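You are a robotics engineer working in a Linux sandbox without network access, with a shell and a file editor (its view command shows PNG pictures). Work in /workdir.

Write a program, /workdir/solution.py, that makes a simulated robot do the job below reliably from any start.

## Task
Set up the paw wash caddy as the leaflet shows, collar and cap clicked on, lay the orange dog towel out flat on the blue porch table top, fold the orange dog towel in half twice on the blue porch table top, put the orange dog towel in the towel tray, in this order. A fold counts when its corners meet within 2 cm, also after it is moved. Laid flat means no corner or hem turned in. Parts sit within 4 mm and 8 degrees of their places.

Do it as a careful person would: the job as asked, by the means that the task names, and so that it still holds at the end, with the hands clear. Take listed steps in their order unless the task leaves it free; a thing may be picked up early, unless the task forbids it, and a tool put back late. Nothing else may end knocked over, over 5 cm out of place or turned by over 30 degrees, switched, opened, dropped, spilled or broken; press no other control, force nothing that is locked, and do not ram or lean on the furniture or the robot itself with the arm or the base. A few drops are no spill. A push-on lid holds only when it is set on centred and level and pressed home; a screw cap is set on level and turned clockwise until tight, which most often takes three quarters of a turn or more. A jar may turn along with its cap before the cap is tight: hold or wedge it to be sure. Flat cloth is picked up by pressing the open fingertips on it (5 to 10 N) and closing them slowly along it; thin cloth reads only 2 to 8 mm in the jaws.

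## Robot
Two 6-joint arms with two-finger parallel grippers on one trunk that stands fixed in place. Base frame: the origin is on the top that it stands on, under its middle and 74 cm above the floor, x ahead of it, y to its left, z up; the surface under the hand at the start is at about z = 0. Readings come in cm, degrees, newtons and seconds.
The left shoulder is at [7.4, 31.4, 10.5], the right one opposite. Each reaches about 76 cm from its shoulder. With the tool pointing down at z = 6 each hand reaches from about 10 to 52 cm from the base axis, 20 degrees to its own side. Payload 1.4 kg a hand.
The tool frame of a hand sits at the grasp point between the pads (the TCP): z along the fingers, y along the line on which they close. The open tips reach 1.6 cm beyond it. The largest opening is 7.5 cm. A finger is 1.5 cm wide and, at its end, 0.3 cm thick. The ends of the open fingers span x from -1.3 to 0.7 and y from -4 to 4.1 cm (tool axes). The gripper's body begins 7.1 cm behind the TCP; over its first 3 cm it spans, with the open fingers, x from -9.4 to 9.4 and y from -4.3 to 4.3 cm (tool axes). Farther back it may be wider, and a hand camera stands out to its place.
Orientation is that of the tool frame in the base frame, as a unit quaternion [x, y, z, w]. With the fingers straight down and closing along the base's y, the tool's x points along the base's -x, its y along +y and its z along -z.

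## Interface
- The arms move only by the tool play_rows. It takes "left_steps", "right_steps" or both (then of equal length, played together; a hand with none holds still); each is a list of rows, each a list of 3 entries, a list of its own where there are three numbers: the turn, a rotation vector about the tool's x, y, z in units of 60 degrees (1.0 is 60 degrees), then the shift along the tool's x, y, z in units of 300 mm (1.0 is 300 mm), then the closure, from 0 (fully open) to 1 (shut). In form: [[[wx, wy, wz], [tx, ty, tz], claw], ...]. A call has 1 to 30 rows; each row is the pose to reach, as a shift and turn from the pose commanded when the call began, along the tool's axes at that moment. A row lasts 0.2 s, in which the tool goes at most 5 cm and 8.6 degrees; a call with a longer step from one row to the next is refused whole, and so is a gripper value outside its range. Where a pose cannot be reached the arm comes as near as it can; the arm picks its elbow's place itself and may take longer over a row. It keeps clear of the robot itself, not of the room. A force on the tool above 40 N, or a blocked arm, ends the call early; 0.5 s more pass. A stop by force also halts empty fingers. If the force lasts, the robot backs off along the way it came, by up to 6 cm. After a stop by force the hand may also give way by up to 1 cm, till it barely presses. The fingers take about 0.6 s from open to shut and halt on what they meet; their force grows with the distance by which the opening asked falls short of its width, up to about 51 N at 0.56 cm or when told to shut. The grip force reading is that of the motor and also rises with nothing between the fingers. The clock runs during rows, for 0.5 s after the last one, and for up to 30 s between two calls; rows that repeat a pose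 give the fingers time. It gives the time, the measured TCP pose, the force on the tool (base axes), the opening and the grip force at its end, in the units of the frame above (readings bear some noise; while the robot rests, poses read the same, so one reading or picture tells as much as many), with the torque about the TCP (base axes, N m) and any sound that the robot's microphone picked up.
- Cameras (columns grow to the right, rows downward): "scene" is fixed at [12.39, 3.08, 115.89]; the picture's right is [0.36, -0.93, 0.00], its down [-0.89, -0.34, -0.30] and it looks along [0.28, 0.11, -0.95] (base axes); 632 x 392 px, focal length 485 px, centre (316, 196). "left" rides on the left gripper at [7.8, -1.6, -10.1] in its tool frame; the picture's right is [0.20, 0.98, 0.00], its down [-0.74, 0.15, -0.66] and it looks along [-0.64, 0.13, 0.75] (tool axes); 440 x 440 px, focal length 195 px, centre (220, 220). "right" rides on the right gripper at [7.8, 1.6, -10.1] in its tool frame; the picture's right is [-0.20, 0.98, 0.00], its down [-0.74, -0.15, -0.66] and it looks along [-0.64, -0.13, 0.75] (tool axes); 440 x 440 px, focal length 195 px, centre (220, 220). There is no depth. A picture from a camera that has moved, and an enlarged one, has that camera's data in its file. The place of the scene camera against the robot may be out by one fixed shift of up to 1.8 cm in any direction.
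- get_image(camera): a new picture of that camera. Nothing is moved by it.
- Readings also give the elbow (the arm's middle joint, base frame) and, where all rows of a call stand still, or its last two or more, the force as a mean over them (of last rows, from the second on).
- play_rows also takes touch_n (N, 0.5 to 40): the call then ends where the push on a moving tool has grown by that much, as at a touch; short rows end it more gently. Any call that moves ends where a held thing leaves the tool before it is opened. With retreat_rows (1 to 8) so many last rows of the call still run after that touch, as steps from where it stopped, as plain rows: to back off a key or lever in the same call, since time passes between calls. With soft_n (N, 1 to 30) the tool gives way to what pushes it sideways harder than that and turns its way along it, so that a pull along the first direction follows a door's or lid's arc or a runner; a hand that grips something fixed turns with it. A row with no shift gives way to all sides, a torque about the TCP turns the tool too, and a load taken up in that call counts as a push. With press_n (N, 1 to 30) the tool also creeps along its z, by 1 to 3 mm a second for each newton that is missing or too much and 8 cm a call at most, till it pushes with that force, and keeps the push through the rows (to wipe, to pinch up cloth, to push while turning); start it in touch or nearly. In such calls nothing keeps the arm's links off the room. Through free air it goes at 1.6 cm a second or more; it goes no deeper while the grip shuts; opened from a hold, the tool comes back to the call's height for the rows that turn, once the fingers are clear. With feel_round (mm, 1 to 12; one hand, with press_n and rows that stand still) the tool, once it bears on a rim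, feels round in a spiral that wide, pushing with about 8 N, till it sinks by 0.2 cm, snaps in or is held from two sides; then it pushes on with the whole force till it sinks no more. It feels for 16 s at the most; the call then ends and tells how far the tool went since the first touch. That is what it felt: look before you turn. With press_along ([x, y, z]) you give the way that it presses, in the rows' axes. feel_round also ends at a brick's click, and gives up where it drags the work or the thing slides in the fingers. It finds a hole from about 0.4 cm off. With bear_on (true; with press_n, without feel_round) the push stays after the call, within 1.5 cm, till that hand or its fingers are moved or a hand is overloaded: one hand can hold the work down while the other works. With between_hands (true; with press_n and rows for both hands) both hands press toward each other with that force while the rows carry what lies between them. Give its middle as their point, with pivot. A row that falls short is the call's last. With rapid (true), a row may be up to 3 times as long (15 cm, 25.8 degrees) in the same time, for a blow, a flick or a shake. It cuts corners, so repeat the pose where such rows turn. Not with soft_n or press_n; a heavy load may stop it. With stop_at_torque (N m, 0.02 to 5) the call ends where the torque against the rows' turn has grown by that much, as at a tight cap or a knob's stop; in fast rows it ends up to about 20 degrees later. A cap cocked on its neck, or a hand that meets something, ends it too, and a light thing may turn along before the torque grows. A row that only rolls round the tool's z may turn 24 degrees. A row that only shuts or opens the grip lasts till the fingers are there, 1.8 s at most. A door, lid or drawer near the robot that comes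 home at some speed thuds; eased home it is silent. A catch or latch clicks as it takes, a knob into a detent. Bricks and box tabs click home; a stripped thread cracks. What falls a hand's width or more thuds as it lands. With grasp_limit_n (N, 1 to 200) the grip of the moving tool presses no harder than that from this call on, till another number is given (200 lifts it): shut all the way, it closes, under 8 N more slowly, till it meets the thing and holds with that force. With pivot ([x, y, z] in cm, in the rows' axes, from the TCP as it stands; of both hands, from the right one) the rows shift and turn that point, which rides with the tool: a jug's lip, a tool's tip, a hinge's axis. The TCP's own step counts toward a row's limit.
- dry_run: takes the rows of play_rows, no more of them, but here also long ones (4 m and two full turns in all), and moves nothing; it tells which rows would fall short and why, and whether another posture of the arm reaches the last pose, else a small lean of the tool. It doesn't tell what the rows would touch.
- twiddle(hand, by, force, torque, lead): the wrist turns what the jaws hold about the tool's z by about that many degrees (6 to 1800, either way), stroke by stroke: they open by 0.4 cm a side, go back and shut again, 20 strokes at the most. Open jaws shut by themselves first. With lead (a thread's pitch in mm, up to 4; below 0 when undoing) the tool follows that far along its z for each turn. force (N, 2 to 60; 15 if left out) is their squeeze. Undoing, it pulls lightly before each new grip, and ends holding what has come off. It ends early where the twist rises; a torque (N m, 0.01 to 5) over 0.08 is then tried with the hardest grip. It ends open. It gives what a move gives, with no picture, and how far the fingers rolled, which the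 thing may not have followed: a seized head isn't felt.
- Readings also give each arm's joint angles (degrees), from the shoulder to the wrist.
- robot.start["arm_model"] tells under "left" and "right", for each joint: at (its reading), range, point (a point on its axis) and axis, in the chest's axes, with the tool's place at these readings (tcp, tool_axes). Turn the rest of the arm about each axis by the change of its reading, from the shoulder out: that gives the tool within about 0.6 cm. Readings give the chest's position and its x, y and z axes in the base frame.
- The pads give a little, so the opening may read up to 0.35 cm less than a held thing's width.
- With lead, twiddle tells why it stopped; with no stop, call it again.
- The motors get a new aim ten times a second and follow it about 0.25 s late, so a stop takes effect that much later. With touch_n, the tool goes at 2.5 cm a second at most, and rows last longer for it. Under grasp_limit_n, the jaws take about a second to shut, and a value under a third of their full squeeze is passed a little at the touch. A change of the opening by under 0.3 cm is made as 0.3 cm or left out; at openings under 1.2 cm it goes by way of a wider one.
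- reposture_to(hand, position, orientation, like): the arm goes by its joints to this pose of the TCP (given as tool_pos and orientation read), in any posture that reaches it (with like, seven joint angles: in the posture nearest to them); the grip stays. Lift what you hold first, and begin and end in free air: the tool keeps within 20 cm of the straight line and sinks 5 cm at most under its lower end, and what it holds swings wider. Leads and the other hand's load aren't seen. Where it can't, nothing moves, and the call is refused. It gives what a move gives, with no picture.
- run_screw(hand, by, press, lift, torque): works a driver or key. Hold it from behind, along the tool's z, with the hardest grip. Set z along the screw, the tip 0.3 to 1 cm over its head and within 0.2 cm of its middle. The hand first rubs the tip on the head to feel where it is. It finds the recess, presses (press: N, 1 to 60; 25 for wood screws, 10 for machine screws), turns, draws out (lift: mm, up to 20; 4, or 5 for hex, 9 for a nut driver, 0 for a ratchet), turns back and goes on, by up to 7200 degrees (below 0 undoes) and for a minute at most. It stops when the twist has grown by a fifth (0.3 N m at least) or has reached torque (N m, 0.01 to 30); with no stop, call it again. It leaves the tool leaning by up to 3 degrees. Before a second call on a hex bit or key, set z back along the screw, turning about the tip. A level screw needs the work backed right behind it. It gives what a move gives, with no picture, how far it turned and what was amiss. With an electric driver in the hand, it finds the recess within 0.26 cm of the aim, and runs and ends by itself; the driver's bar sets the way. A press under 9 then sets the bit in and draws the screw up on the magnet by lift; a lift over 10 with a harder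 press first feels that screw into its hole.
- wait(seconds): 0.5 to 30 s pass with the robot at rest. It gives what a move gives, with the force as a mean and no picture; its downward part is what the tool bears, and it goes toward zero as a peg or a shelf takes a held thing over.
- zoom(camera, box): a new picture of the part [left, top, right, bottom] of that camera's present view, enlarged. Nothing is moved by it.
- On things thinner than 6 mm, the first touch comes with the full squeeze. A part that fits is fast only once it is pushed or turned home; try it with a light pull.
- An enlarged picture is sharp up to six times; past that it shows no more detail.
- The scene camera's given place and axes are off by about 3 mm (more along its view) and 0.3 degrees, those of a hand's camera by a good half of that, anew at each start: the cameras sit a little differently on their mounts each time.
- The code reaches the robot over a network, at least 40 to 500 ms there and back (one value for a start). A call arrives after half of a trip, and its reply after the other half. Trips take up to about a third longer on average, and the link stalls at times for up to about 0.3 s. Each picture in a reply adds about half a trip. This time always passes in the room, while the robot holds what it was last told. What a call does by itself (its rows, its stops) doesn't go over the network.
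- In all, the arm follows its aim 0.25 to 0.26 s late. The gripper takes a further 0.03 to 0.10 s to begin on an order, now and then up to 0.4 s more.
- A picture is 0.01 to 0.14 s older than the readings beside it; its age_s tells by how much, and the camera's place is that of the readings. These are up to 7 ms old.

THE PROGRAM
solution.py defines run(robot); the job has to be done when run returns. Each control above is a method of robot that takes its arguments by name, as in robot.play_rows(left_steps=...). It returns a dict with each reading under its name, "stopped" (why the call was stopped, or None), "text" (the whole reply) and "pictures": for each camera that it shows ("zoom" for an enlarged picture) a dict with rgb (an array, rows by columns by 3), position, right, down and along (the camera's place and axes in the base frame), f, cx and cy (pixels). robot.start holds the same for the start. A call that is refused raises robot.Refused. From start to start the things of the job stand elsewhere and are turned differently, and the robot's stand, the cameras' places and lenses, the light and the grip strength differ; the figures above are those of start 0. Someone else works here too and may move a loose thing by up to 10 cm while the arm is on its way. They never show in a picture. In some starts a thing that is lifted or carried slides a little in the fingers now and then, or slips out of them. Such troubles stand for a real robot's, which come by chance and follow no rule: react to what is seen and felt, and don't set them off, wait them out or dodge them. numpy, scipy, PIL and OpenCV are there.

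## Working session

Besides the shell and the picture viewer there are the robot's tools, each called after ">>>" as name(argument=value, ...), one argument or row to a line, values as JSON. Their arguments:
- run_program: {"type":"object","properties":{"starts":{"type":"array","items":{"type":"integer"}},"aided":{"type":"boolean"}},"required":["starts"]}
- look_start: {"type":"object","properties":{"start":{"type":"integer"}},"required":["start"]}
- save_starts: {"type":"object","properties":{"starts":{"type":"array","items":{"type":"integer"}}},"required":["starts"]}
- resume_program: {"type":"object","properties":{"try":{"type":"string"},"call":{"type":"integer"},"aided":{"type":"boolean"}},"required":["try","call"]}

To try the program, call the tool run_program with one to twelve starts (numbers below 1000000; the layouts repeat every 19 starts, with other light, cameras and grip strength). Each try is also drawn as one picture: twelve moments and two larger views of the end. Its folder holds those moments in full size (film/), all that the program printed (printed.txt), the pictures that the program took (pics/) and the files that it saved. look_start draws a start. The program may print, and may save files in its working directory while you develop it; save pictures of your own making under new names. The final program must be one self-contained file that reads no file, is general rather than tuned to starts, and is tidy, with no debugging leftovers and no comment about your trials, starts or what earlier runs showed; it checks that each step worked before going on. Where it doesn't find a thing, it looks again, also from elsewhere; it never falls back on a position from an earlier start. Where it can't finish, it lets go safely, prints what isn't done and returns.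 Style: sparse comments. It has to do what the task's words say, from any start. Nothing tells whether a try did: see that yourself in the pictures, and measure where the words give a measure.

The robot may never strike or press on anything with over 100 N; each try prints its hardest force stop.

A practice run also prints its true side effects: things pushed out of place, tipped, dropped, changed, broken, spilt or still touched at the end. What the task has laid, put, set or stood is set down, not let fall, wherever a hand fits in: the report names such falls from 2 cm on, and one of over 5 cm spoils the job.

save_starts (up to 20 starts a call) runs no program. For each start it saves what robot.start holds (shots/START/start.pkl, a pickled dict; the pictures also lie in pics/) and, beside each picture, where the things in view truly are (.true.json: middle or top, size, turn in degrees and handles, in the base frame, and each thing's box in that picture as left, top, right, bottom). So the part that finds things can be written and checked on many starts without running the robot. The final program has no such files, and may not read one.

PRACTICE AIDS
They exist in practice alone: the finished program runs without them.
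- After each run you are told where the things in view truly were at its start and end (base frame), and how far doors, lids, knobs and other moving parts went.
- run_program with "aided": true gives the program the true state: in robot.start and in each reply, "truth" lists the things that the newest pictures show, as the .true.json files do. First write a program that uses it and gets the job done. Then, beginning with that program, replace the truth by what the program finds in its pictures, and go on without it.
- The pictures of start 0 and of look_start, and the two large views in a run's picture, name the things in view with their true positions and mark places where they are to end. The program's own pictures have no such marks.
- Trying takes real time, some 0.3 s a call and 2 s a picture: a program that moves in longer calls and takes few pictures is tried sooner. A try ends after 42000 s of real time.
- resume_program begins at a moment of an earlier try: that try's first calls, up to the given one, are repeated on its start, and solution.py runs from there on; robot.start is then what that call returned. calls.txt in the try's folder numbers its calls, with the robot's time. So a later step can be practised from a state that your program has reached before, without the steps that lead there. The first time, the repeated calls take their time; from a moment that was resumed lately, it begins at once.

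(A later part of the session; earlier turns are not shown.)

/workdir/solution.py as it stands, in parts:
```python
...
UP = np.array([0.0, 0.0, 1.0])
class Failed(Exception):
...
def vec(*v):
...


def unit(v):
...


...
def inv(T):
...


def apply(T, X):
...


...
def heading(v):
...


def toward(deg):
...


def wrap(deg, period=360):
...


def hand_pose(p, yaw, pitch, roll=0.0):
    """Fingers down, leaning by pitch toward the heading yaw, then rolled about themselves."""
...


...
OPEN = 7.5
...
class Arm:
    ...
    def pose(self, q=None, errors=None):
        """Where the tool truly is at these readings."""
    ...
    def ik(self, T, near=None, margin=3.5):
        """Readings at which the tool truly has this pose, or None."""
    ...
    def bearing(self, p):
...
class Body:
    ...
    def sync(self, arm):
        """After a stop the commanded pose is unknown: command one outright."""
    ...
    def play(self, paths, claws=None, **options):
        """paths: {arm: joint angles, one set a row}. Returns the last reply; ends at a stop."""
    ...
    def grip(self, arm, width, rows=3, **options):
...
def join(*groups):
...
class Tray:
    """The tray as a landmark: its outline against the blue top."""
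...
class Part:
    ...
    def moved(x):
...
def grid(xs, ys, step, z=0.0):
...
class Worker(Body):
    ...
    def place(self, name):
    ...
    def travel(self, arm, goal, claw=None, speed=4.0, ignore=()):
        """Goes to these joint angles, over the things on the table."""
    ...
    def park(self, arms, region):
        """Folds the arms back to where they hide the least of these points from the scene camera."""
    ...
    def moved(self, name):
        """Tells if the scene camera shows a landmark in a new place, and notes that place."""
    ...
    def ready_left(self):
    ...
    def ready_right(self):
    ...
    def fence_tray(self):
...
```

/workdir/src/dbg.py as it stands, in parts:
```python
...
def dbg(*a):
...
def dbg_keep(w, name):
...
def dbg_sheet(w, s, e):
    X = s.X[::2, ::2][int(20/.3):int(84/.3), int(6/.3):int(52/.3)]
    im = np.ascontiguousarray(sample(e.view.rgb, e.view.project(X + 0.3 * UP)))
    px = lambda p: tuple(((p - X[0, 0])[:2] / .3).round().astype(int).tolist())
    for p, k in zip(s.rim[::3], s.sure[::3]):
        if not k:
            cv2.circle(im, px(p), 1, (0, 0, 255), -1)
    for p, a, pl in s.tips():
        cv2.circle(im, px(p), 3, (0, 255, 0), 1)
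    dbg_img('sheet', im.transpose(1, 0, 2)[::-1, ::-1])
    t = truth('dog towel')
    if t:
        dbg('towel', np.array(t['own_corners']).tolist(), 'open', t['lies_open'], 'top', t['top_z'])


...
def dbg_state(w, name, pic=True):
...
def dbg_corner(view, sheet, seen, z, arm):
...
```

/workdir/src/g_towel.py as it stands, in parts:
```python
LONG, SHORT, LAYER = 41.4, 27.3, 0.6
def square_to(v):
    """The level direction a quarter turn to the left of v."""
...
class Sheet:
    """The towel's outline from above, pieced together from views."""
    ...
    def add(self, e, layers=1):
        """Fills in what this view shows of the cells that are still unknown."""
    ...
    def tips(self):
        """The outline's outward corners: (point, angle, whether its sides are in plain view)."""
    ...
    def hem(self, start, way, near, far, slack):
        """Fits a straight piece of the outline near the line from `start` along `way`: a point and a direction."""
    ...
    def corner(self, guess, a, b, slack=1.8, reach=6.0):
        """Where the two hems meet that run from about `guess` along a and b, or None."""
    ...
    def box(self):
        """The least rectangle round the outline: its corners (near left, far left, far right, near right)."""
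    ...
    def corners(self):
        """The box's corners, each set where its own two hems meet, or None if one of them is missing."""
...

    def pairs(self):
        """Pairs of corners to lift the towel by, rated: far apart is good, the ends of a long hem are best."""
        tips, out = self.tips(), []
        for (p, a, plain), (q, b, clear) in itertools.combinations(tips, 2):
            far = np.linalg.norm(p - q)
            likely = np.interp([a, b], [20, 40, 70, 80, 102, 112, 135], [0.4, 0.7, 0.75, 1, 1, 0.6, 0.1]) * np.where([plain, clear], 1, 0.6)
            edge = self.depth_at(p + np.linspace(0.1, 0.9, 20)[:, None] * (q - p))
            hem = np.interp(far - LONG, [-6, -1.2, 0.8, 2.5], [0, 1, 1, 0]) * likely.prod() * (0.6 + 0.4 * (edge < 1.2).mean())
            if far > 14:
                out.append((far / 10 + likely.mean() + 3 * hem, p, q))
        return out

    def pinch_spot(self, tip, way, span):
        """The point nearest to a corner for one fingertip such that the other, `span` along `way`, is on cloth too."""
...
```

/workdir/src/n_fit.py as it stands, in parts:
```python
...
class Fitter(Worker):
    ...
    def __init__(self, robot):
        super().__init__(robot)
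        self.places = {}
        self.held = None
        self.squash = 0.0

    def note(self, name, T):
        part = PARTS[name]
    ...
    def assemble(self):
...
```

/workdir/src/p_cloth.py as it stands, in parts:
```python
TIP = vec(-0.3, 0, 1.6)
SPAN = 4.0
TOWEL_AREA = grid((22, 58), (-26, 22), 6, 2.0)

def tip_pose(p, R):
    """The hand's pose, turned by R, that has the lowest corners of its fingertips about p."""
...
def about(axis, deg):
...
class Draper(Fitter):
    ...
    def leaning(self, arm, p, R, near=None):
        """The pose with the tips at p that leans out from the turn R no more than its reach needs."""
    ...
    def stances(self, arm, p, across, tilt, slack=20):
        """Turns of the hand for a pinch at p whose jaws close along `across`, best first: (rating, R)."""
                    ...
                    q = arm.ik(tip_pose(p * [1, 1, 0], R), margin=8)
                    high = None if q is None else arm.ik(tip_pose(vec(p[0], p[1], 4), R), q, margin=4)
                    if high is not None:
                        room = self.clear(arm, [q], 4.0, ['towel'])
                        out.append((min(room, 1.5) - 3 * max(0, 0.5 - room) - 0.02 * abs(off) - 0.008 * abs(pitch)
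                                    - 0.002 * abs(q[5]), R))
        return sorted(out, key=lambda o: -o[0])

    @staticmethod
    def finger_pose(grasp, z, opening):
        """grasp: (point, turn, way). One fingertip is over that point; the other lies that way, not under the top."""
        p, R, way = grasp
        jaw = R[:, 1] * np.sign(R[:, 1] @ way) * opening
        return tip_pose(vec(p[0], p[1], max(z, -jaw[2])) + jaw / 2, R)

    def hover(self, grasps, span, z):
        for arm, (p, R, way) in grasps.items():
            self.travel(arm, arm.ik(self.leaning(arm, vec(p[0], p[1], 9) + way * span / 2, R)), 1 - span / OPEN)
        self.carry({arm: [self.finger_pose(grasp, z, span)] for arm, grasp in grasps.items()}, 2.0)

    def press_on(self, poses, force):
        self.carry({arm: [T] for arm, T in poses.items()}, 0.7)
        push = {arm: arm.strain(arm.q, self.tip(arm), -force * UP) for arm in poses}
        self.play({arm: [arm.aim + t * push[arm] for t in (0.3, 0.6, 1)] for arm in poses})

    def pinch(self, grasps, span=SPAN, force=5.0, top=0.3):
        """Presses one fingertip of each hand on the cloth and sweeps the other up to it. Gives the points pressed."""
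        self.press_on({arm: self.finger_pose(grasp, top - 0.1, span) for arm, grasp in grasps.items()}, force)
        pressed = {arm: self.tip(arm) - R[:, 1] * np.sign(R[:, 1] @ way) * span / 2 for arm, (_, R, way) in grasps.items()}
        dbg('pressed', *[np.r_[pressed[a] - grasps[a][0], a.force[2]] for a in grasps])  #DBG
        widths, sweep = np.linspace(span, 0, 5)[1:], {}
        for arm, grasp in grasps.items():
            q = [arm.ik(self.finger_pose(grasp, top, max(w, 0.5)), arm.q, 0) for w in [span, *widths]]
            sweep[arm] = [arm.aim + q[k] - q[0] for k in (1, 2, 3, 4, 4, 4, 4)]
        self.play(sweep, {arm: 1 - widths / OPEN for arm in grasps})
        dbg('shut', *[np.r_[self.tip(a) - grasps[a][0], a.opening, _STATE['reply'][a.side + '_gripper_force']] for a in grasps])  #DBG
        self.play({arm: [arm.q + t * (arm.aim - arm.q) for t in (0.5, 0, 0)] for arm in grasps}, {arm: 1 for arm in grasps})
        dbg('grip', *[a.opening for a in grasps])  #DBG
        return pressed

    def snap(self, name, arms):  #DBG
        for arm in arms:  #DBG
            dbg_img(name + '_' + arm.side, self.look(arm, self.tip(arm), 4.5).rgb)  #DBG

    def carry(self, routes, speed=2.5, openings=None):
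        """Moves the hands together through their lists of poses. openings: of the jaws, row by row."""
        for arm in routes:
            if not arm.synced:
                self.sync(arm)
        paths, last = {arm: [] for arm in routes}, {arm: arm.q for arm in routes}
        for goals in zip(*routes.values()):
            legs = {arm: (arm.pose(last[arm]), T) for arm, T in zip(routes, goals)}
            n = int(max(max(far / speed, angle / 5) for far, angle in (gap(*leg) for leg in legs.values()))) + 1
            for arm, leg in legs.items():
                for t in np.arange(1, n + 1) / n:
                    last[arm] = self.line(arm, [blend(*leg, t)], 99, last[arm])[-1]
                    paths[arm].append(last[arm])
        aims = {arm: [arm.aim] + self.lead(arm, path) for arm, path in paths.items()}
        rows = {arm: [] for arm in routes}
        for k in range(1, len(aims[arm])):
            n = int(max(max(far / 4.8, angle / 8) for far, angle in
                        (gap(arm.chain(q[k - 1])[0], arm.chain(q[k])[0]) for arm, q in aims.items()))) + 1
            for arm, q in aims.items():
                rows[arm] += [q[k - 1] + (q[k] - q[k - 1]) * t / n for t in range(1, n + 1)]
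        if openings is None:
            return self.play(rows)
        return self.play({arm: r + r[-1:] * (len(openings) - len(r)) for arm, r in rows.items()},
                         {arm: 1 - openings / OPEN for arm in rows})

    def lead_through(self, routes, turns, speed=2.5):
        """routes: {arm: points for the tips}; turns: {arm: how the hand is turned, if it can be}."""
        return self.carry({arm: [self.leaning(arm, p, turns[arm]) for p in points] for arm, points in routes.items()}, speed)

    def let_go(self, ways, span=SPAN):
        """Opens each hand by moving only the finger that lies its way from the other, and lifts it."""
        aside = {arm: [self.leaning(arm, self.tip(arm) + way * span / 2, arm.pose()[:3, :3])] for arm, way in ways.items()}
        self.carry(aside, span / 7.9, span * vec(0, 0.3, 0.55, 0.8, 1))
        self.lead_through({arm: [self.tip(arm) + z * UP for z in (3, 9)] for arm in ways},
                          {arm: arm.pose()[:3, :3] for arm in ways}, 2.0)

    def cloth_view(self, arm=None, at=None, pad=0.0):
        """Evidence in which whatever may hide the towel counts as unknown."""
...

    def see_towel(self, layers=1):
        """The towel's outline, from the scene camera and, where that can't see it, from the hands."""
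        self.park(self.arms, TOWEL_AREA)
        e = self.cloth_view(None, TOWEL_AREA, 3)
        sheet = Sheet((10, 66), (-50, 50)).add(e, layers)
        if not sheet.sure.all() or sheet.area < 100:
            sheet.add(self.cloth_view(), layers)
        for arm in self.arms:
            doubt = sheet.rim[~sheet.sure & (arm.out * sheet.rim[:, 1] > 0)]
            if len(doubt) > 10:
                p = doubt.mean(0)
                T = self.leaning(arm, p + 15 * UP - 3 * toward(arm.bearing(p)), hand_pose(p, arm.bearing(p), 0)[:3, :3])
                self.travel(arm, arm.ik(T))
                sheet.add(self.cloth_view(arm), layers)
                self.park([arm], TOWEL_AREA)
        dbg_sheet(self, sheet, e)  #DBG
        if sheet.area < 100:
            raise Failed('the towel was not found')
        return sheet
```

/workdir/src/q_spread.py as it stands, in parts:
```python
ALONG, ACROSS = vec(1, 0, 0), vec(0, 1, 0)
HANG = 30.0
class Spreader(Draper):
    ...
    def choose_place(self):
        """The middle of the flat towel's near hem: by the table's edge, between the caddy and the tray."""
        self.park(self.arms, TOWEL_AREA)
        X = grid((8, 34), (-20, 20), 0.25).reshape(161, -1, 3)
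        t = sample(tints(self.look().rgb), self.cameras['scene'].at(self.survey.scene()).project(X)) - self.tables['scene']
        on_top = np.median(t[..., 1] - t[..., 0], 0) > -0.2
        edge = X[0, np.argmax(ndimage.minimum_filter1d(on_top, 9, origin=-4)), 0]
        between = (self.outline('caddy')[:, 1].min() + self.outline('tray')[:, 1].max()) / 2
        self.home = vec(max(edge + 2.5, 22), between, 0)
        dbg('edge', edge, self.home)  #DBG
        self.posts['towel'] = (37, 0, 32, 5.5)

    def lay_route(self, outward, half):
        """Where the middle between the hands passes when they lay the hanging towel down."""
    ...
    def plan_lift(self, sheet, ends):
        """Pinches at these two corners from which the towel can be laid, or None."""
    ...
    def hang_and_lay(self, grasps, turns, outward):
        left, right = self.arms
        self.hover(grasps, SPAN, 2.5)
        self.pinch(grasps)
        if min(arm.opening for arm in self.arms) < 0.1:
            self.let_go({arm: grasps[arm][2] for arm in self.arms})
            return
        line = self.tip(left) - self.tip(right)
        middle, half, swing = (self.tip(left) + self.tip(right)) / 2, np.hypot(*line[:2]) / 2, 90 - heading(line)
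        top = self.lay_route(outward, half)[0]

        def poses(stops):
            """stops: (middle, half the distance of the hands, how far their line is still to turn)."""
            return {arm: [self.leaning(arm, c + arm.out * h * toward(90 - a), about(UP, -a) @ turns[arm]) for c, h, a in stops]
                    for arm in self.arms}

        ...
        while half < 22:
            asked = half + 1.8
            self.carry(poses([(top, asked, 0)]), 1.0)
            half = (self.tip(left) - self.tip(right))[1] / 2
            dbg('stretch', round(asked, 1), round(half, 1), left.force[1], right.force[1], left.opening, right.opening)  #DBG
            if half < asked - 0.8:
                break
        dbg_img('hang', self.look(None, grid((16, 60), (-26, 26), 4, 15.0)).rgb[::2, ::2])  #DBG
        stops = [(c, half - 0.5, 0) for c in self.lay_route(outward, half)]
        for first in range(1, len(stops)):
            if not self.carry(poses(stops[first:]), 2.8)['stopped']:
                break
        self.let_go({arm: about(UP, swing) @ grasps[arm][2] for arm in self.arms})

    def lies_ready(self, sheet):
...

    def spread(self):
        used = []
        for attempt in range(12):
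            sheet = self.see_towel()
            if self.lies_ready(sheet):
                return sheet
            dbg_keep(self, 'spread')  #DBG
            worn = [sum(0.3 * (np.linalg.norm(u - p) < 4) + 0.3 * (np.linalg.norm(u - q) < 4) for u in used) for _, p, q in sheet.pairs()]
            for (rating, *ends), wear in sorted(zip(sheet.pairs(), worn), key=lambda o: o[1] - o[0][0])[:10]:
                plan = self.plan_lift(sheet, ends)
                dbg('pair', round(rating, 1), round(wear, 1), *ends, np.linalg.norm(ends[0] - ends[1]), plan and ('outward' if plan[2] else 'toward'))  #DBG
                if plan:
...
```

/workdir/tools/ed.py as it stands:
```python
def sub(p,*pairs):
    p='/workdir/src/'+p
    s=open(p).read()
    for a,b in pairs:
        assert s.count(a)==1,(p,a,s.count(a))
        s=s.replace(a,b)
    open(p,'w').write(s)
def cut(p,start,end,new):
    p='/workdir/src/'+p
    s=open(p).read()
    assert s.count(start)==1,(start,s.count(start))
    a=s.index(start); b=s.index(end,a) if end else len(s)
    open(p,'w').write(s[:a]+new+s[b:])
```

```bash
cd /workdir && cp -r src /tmp/src_ctx5 && cat > /tmp/e.py <<'EOF'
import sys; sys.path.insert(0,'/workdir/tools')
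from ed import *
sub('p_cloth.py',
("SPAN = 4.0\nTOWEL_AREA = grid((22, 58), (-26, 22), 6, 2.0)", "SPAN = 4.0\nTOWEL_AREA = grid((20, 56), (-26, 22), 6, 2.0)"),
('''    def carry(self, routes, speed=2.5, openings=None):
        """Moves the hands together through their lists of poses. openings: of the jaws, row by row."""
''','''    @staticmethod
    def has_cloth(arm):
        return arm.claw > 0.95 and arm.opening > 0.1

    def carry(self, routes, speed=2.5):
        """Moves the hands through their lists of poses, also on after a layer has slid out of a pinch."""
        first = next(iter(routes))
        holding = [arm for arm in routes if self.has_cloth(arm)]
        for attempt in range(3):
            P = np.array([T[:3, 3] for T in [first.pose()] + routes[first]])
            stopped = self.glide(routes, speed)['stopped']
            if not all(self.has_cloth(arm) for arm in holding):
                raise Failed('the towel slipped out of the fingers')
            if not stopped:
                return
            if 'left the tool' not in stopped:
                break
            far = np.linalg.norm(P - first.pose()[:3, 3], axis=1)
            leg = np.argmin(far[:-1] + far[1:] - np.linalg.norm(np.diff(P, axis=0), axis=1))
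            routes = {arm: poses[leg:] for arm, poses in routes.items()}
        raise Failed(f'a hand was stopped: {stopped}')

    def glide(self, routes, speed, openings=None):
        """Moves the hands together through their lists of poses. openings: of the jaws, row by row."""
'''),
("        return self.carry({arm: [self.leaning(arm, p, turns[arm]) for p in points] for arm, points in routes.items()}, speed)",
 "        self.carry({arm: [self.leaning(arm, p, turns[arm]) for p in points] for arm, points in routes.items()}, speed)"),
("        self.carry(aside, span / 7.9, span * vec(0, 0.3, 0.55, 0.8, 1))","        self.glide(aside, span / 7.9, span * vec(0, 0.3, 0.55, 0.8, 1))"),
("        self.carry({arm: [T] for arm, T in poses.items()}, 0.7)","        self.glide({arm: [T] for arm, T in poses.items()}, 0.7)"),
("        dbg('grip', *[a.opening for a in grasps])  #DBG\n","        dbg('grip', *[a.opening for a in grasps])  #DBG\n        if not all(self.has_cloth(arm) for arm in grasps):\n            self.let_go({arm: grasp[2] for arm, grasp in grasps.items()}, span)\n            raise Failed('the fingers missed the towel')\n"),
)
sub('q_spread.py',
("max(edge + 2.5, 22)","np.clip(edge + 2.5, 18, 26)"),
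('''        if min(arm.opening for arm in self.arms) < 0.1:
            self.let_go({arm: grasps[arm][2] for arm in self.arms})
            return
''',''),
('''        stops = [(c, half - 0.5, 0) for c in self.lay_route(outward, half)]
        for first in range(1, len(stops)):
            if not self.carry(poses(stops[first:]), 2.8)['stopped']:
                break
''','''        self.carry(poses([(c, half - 0.5, 0) for c in self.lay_route(outward, half)[1:]]), 2.8)
'''))
cut('q_spread.py','    def spread(self):',None,'''    def free_hands(self):
        """Lays down what the hands still hold, drawing it to the table's near edge, and lifts them."""
        for arm in sorted(self.arms, key=self.has_cloth):
            tip, R = self.tip(arm), arm.pose()[:3, :3]
            if self.has_cloth(arm):
                goal = self.home + 3 * ALONG + arm.out * np.clip(arm.out * tip[1], 8, 18) * ACROSS
                R = hand_pose(goal, arm.bearing(goal) + np.clip(wrap(heading(R[:, 1]) - 90 - arm.bearing(goal)), -70, 70), 0)[:3, :3]
                self.lead_through({arm: [(tip + goal) / 2 + 5 * UP, goal + 1.2 * UP]}, {arm: R})
                self.let_go({arm: R[:, 1]})
            elif tip[2] < 8:
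                if not arm.synced:
                    self.sync(arm)
                self.grip(arm, max(SPAN, arm.opening))
                self.lead_through({arm: [tip + 8 * UP]}, {arm: R})

    def fetch(self, sheet):
        """Lifts the towel by one corner and draws it out where both hands reach it."""
        options = []
        for (tip, _, _), arm, way in itertools.product(sheet.tips(), self.arms, map(toward, range(0, 360, 45))):
            p = sheet.pinch_spot(tip, way, SPAN)
            for rating, R in [] if p is None else self.stances(arm, p + SPAN / 2 * way, way, 0, 0)[:1]:
                options.append((rating + 0.05 * np.linalg.norm(p - sheet.middle) - 0.3 * np.linalg.norm(p - tip), arm, (p, R, way)))
        if not options:
            raise Failed('the towel is out of reach')
        _, arm, grasp = max(options, key=lambda o: o[0])
        self.hover({arm: grasp}, SPAN, 2.5)
        self.pinch({arm: grasp})
        top = self.home + 24 * ALONG - 4 * arm.out * ACROSS + HANG * UP
        self.lead_through({arm: [grasp[0] + z * UP for z in (4, 14, HANG - 6)]}, {arm: grasp[1]}, 3.0)
        self.lead_through({arm: [top]}, {arm: hand_pose(top, arm.bearing(top), 0)[:3, :3]}, 3.0)
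        self.free_hands()

    def next_lift(self, sheet, used):
        """Plans a lift by the best two corners in reach, other than ones that were tried before."""
        pairs = [(rating - sum(0.3 * (np.linalg.norm(u - p) < 4) for u in used for p in ends), ends) for rating, *ends in sheet.pairs()]
        for rating, ends in sorted(pairs, key=lambda o: -o[0])[:10]:
            plan = self.plan_lift(sheet, ends)
            dbg('pair', round(rating, 1), *ends, np.linalg.norm(ends[0] - ends[1]), plan and ('outward' if plan[2] else 'toward'))  #DBG
            if plan:
                used += ends
                return plan
        return None

    def spread(self):
        used = []
        for attempt in range(20):
            sheet = self.see_towel()
            if self.lies_ready(sheet):
                return sheet
            dbg_keep(self, 'spread')  #DBG
            try:
                plan = self.next_lift(sheet, used)
                if plan:
                    self.hang_and_lay(*plan)
                    used += [self.tip(arm) * [1, 1, 0] + 2 * arm.out * ACROSS for arm in self.arms]
                else:
                    self.fetch(sheet)
            except Failed as why:
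                print('Spreading the towel goes on after this:', why)
                dbg('FAILED', why)  #DBG
                self.free_hands()
        raise Failed('the towel does not lie flat')
''')
sub('g_towel.py',
('''    def pairs(self):''','''    def is_folded(self, long, short):
        """Tells if the outline is a rectangle of about this size, its long sides from left to right."""
        C = self.corners()
        if C is None:
            return False
        more = np.linalg.norm(C - np.roll(C, 1, 0), axis=1) - [long, short, long, short]
        dbg('folded?', C[:, :2].round(1).tolist(), more, round(self.area / long / short, 3))  #DBG
        return more.min() > -2.5 and (more < [2.2, 1.6, 2.2, 1.6]).all() and self.area > 0.88 * long * short

    def pairs(self):'''))
EOF
python3 /tmp/e.py
cat > src/r_fold.py <<'EOF'
# For one and two layers: how far from the hem the cloth is pinned, the hand's tilt, and the opening.
SCOOPS = {1: (2.4, 17, 3.5), 2: (2.7, 20, 3.8)}
# The second fold shifts the layers against each other; the first one allows for half of that.
STAGGER = 1.0
TAUT = 0.2
# The second fold's way, as distance from the far end and height: up over the strip, then down.
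RISE, FALL = [(33, 7.9), (26, 14.4), (18, 17.4), (12, 14.9)], [(7, 11.2), (3, 7.2), (1, 4.4)]
TRAY_AREA = grid((20, 56), (-48, -24), 6, 2.0)


class Folder(Spreader):
    """Folds the flat towel, near hem onto far hem and left end onto right end, and puts it away."""

    def sight_corner(self, arm, guess, a, b, layers, slack=2.5):
        """The corner whose hems run along about a and b, as a camera has it, or None."""
        size = vec(-8 - slack, 8 + slack)
        sheet = Sheet(guess[0] + size, guess[1] + size)
        sheet.red = ((sheet.X - guess) @ a > 0) & ((sheet.X - guess) @ b > 0)
        e = self.cloth_view(arm, guess + 2 * (a + b), 4 + slack)
        rim = sheet.add(e, layers).rim[sheet.sure]
        rim = rim[np.linalg.norm(rim - guess, axis=1) < slack]
        seen = sheet.corner(rim[np.argmin(rim @ (a + b))], a, b) if len(rim) else None
        dbg('corner', arm and arm.side, guess[:2], None if seen is None else (seen - guess)[:2], 'tip', arm and self.tip(arm))  #DBG
        dbg_corner(e.view, sheet, seen, 0.3 * layers, arm)  #DBG
        return seen

    def refine(self, arm, guess, *how):
        seen = self.sight_corner(arm, guess, *how)
        return guess if seen is None else seen

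    def take_hem(self, corners, inward, along, inset, layers):
        """Scoops up a hem beside its corners. Gives each hold as its distances from that hem and the next."""
        depth, tilt, span = SCOOPS[layers]

        def grasps():
            return {arm: (c + depth * inward + inset * along[arm], turns[arm], -inward) for arm, c in corners.items()}

        turns = {}
        for arm, c in corners.items():
            options = self.stances(arm, c + inset * along[arm], -inward, tilt)
            if not options:
                raise Failed(f'the {arm.side} hand cannot reach the hem')
            turns[arm] = options[0][1]
        self.hover(grasps(), span, 2.5 if layers == 1 else 7)
        for arm, c in corners.items():
            for camera in (arm, None):
                corners[arm] = self.sight_corner(camera, c, inward, along[arm], layers)
                if corners[arm] is not None:
                    break
            else:
                raise Failed('the corner of the towel is not where it was')
        self.carry({arm: [self.finger_pose(grasp, 1.5 + layers * LAYER, span)] for arm, grasp in grasps().items()}, 2.0)
        pressed = self.pinch(grasps(), span, 4.0, 0.25 * layers)
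        holds = {arm: np.array([inward, along[arm]]) @ (pressed[arm] - corners[arm]) for arm in corners}
        dbg('holds', *holds.values())  #DBG
        self.snap('shut', corners)  #DBG
        dbg_state(self, 'shut', False)  #DBG
        return holds, turns

    def drop_hem(self, arms, way, layers):
        """Lets a held hem fall that way; the fingers leave the cloth before the hand moves aside."""
        span, turns = SCOOPS[layers][2] + 0.6, {arm: arm.pose()[:3, :3] for arm in arms}
        self.snap('down', arms)  #DBG
        dbg_state(self, 'down', False)  #DBG
        self.play({arm: [arm.aim] * 2 for arm in arms}, {arm: 1 - (0.8 + 0.4 * layers) / OPEN for arm in arms})
        self.glide({arm: [self.leaning(arm, self.tip(arm) + d * way + z * UP, turns[arm]) for d, z in ((0.3, 0.7), (span / 2, 1.5))]
                    for arm in arms}, 0.8, span * vec(0.5, 0.7, 0.85, 1))
        self.lead_through({arm: [self.tip(arm) + z * UP for z in (3, 8)] for arm in arms}, turns, 2.0)

    def place_tips(self, goals, turns, speed=1.0):
        """Brings the tips to these points and makes up for what they fall short."""
        aims = dict(goals)
        for attempt in range(2):
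            self.lead_through({arm: [p] for arm, p in aims.items()}, turns, speed)
            off = {arm: goals[arm] - self.tip(arm) for arm in goals}
            dbg('placed', *off.values())  #DBG
            if max(np.linalg.norm(d[:2]) for d in off.values()) < 0.3:
                break
            aims = {arm: aims[arm] + 0.6 * np.clip(off[arm], -1, 1) for arm in goals}

    @staticmethod
    def axes(C):
        """The ways from the near side to the far one, and from the right end to the left one."""
        v = unit(C[0] + C[1] - C[2] - C[3])
        return np.cross(v, UP), v

    def fold_across(self, C):
        """Lifts the near hem till the far one has slid within easy reach, and lays it on that."""
        left, right = self.arms
        u, v = self.axes(C)
        along = {arm: -arm.out * v for arm in self.arms}
        holds, turns = self.take_hem({left: C[0], right: C[3]}, u, along, 2.4, 1)
        half = (np.linalg.norm(C[0] - C[3]) - holds[left][1] - holds[right][1]) / 2 + TAUT
        middle = (self.tip(left) + self.tip(right)) / 2 * [1, 1, 0]
        stops = [middle + 3 * UP, self.home + 17.5 * UP, self.home + 13 * UP]
        self.lead_through({arm: [c + arm.out * half * v for c in stops] for arm in self.arms}, turns, 2.0)
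        far = {arm: self.home + 16 * u + arm.out * LONG / 2 * v for arm in self.arms}

        def look(slack):
            for arm in self.arms:
                far[arm] = self.refine(arm, far[arm], -u, along[arm], 1, slack)

        def arc(arm, angle):
            """The tips' place on the way round the crease, from 90 degrees over it to 0 on the far hem."""
            a, b = holds[arm]
            radius, t = SHORT / 2 - a + 0.3, np.radians(angle)
            return (far[arm] + (radius * np.cos(t) - SHORT / 2) * u + (b - TAUT) * along[arm]
                    + (radius * np.sin(t) + 0.8) * UP - STAGGER * v)

        look(6.0)
        self.lead_through({arm: [arc(arm, t) for t in (90, 75, 60, 45)] for arm in self.arms}, turns, 1.5)
        look(2.5)
        turns = {arm: about(v, SCOOPS[1][1] + 10) @ turns[arm] for arm in self.arms}
        self.lead_through({arm: [arc(arm, t) for t in (30, 15)] for arm in self.arms}, turns, 1.5)
        look(1.5)
        self.place_tips({arm: arc(arm, 0) + 0.3 * UP for arm in self.arms}, turns)
        self.drop_hem(self.arms, u, 1)

    def fold_along(self, C):
        """Draws the strip to the left till the left hand reaches its right end, and lays the left end on that."""
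        arm = self.left
        u, v = self.axes(C)
        holds, turns = self.take_hem({arm: C[1]}, -v, {arm: -u}, 4.8, 2)
        a, b = holds[arm]
        start, slide = self.tip(arm) * [1, 1, 0], max(2.5, -4 - C[2, 1])
        self.lead_through({arm: [start + 2 * v + 2 * UP, start + slide * v + 3 * UP]}, turns, 2.0)
        guess = C[2] + slide * v + 2 * u
        end = self.sight_corner(None, guess, v, -u, 2, 7)
        if end is None:
            self.look_down_on(self.right, guess)
            end = self.refine(self.right, guess, v, -u, 2, 7)
            self.park([self.right], TOWEL_AREA)
        dbg_state(self, 'drag', False)  #DBG
        v = unit((self.tip(arm) - end + b * u) * [1, 1, 0])
        u = np.cross(v, UP)

        def route(steps):
            return {arm: [end + (a - 0.5 + d) * v - (b + P['side2']) * u + h * UP for d, h in steps]}

        self.lead_through(route(RISE), turns, 2.0)
        end = self.refine(arm, end, v, -u, 2)
        turns = {arm: about(u, SCOOPS[2][1] + 10) @ turns[arm]}
        self.lead_through(route(FALL), turns, 1.5)
        self.place_tips({arm: route([(0, 1.9)])[arm][0]}, turns)
        self.drop_hem([arm], -v, 2)

    def stow(self, C):
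        """Pinches a ridge along the folded towel, turns it a quarter and sets it down in the tray."""
        arm, span, high = self.right, 7.4, 13 * UP
        if self.moved('tray'):
            self.fence_tray()
        u, v = self.axes(C)
        p = (C[2] + C[3]) / 2 + 9 * v + 0.5 * u
        options = [R for _, R in self.stances(arm, p, u, 0, 0) if R[:, 0] @ v < 0]
        if not options:
            raise Failed('the folded towel is out of reach')
        R = options[0]
        self.hover({arm: (p + span / 2 * u, R, -u)}, span, 4)
        self.press_on({arm: tip_pose(p + 1.7 * UP, R)}, 9)
        dbg('pressed', self.tip(arm) - p, arm.force[2])  #DBG
        widths = np.r_[np.linspace(span, 0, 9)[1:], 0, 0]
        self.play({arm: [arm.aim] * len(widths)}, {arm: 1 - widths / OPEN})
        dbg('shut', self.tip(arm) - p, arm.opening, arm.force[2])  #DBG
        self.play({arm: [arm.q + t * (arm.aim - arm.q) for t in (0.5, 0, 0)]})
        self.snap('shut', [arm])  #DBG
        dbg_state(self, 'shut', False)  #DBG
        if not self.has_cloth(arm):
            raise Failed('the fingers missed the towel')
        tray = self.place('tray')
        w = tray[:3, 0] * np.sign(tray[0, 0])
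        goal = tray[:3, 3] * [1, 1, 0] - 0.8 * w + 0.5 * square_to(w)
        swing = wrap(heading(w) - heading(v))
        self.lead_through({arm: [p + 4 * UP, p + high]}, {arm: R}, 1.5)
        dbg_state(self, 'hang', False)  #DBG
        self.carry({arm: [self.leaning(arm, p + t * (goal - p) + high, about(UP, t * swing) @ R) for t in (0.25, 0.5, 0.75, 1)]}, 2.0)
        R = about(UP, swing) @ R
        self.lead_through({arm: [goal + 6 * UP]}, {arm: R}, 1.5)
        self.press_on({arm: tip_pose(goal + 2.1 * UP, R)}, 4)
        dbg('pressed', self.tip(arm) - goal, arm.force[2], arm.opening)  #DBG
        dbg_state(self, 'down', False)  #DBG
        widths = np.r_[np.linspace(1.5, span, 8), span]
        self.play({arm: [arm.aim] * len(widths)}, {arm: 1 - widths / OPEN})
        self.lead_through({arm: [self.tip(arm) + z * UP for z in (3, 9)]}, {arm: R}, 1.5)

    def is_stowed(self):
        sheet = self.see_towel(4, TRAY_AREA)
        inside = np.abs(apply(inv(self.place('tray')), sheet.rim)[:, :2]) < Tray.half
        dbg('stowed?', inside.all(1).mean(), sheet.area, sheet.box()[:, :2].round(1).tolist())  #DBG
        return inside.all(1).mean() > 0.9 and sheet.area < 1.3 * LONG * SHORT / 4

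    def put_towel_away(self):
        """Takes the towel through its steps; where one has not worked, it goes on from what then lies there."""
        self.choose_place()
        folds = 0
        for attempt in range(12):
            sheet = self.see_towel(2 ** folds) if folds else None
            dbg_state(self, ('flat', 'half', 'quarter')[folds])  #DBG
            if folds == 2 and not sheet.is_folded(LONG / 2, SHORT / 2):
                folds, sheet = 1, self.see_towel(2)
            if folds == 1 and not sheet.is_folded(LONG, SHORT / 2):
                folds = 0
            if folds == 0:
                sheet = self.spread()
            self.done[1:] = STEPS[1:2 + folds]
            dbg_keep(self, ('flat', 'half', 'quarter')[folds])  #DBG
            try:
                (self.fold_across, self.fold_along, self.stow)[folds](sheet.corners())
                if folds == 2 and self.is_stowed():
                    dbg_state(self, 'tray')  #DBG
                    self.done.append(STEPS[4])
                    return
                folds = min(2, folds + 1)
            except Failed as why:
                print('Folding the towel goes on after this:', why)
                dbg('FAILED', why)  #DBG
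                self.free_hands()
        raise Failed('the towel did not stay folded')
EOF
cat > /tmp/e.py <<'EOF'
import sys; sys.path.insert(0,'/workdir/tools')
from ed import *
cut('p_cloth.py','    def see_towel(self',None,'''    def look_down_on(self, arm, p):
        over = p + 15 * UP - 3 * toward(arm.bearing(p))
        self.travel(arm, arm.ik(self.leaning(arm, over, hand_pose(p, arm.bearing(p), 0)[:3, :3])))

    def see_towel(self, layers=1, area=TOWEL_AREA):
        """The towel's outline, from the scene camera and, where that can't see it, from the hands."""
        self.park(self.arms, area)
        e = self.cloth_view(None, area, 3)
        sheet = Sheet((10, 66), (-56, 56)).add(e, layers)
        if not sheet.sure.all() or sheet.area < 100:
            sheet.add(self.cloth_view(), layers)
        for arm in self.arms:
            doubt = sheet.rim[~sheet.sure & (arm.out * sheet.rim[:, 1] > 0)]
            if len(doubt) > 10 or sheet.area < 100:
                self.look_down_on(arm, doubt.mean(0) if sheet.area > 100 else vec(34, 22 * arm.out, 0))
                sheet.add(self.cloth_view(arm), layers)
                self.park([arm], area)
        dbg_sheet(self, sheet, e)  #DBG
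        if sheet.area < 100:
            raise Failed('the towel was not found')
        return sheet
''')
sub('dbg.py',("s.X[::2, ::2][int(20/.3):int(84/.3), int(6/.3):int(52/.3)]","s.X[::2, ::2][int(26/.3):int(90/.3), int(3/.3):int(50/.3)]"))
sub('n_fit.py',("        self.squash = 0.0\n","        self.squash = 0.0\n        self.done = []\n"))
EOF
python3 /tmp/e.py
cat > src/s_run.py <<'EOF'
STEPS = ['setting up the caddy', 'laying the towel flat', 'the first fold', 'the second fold', 'putting the towel in the tray']


def run(robot):
    worker = Folder(robot)
    try:
        worker.ready_left()
        worker.assemble()
        worker.done.append(STEPS[0])
        worker.ready_right()
        dbg_keep(worker, 'both')  #DBG
        worker.put_towel_away()
    except Failed as why:
        print('Stopped:', why)
        dbg('STOPPED', why)  #DBG
    if worker.done != STEPS:
        print('Not done:', ', '.join(step for step in STEPS if step not in worker.done))
EOF
cat > /tmp/exp.py <<'EOF'
P=dict(side2=0.5)
EOF
python3 tools/build.py /tmp/exp.py
python3 -m pyflakes solution.py 2>/dev/null | head
```

```text
2411 lines
```

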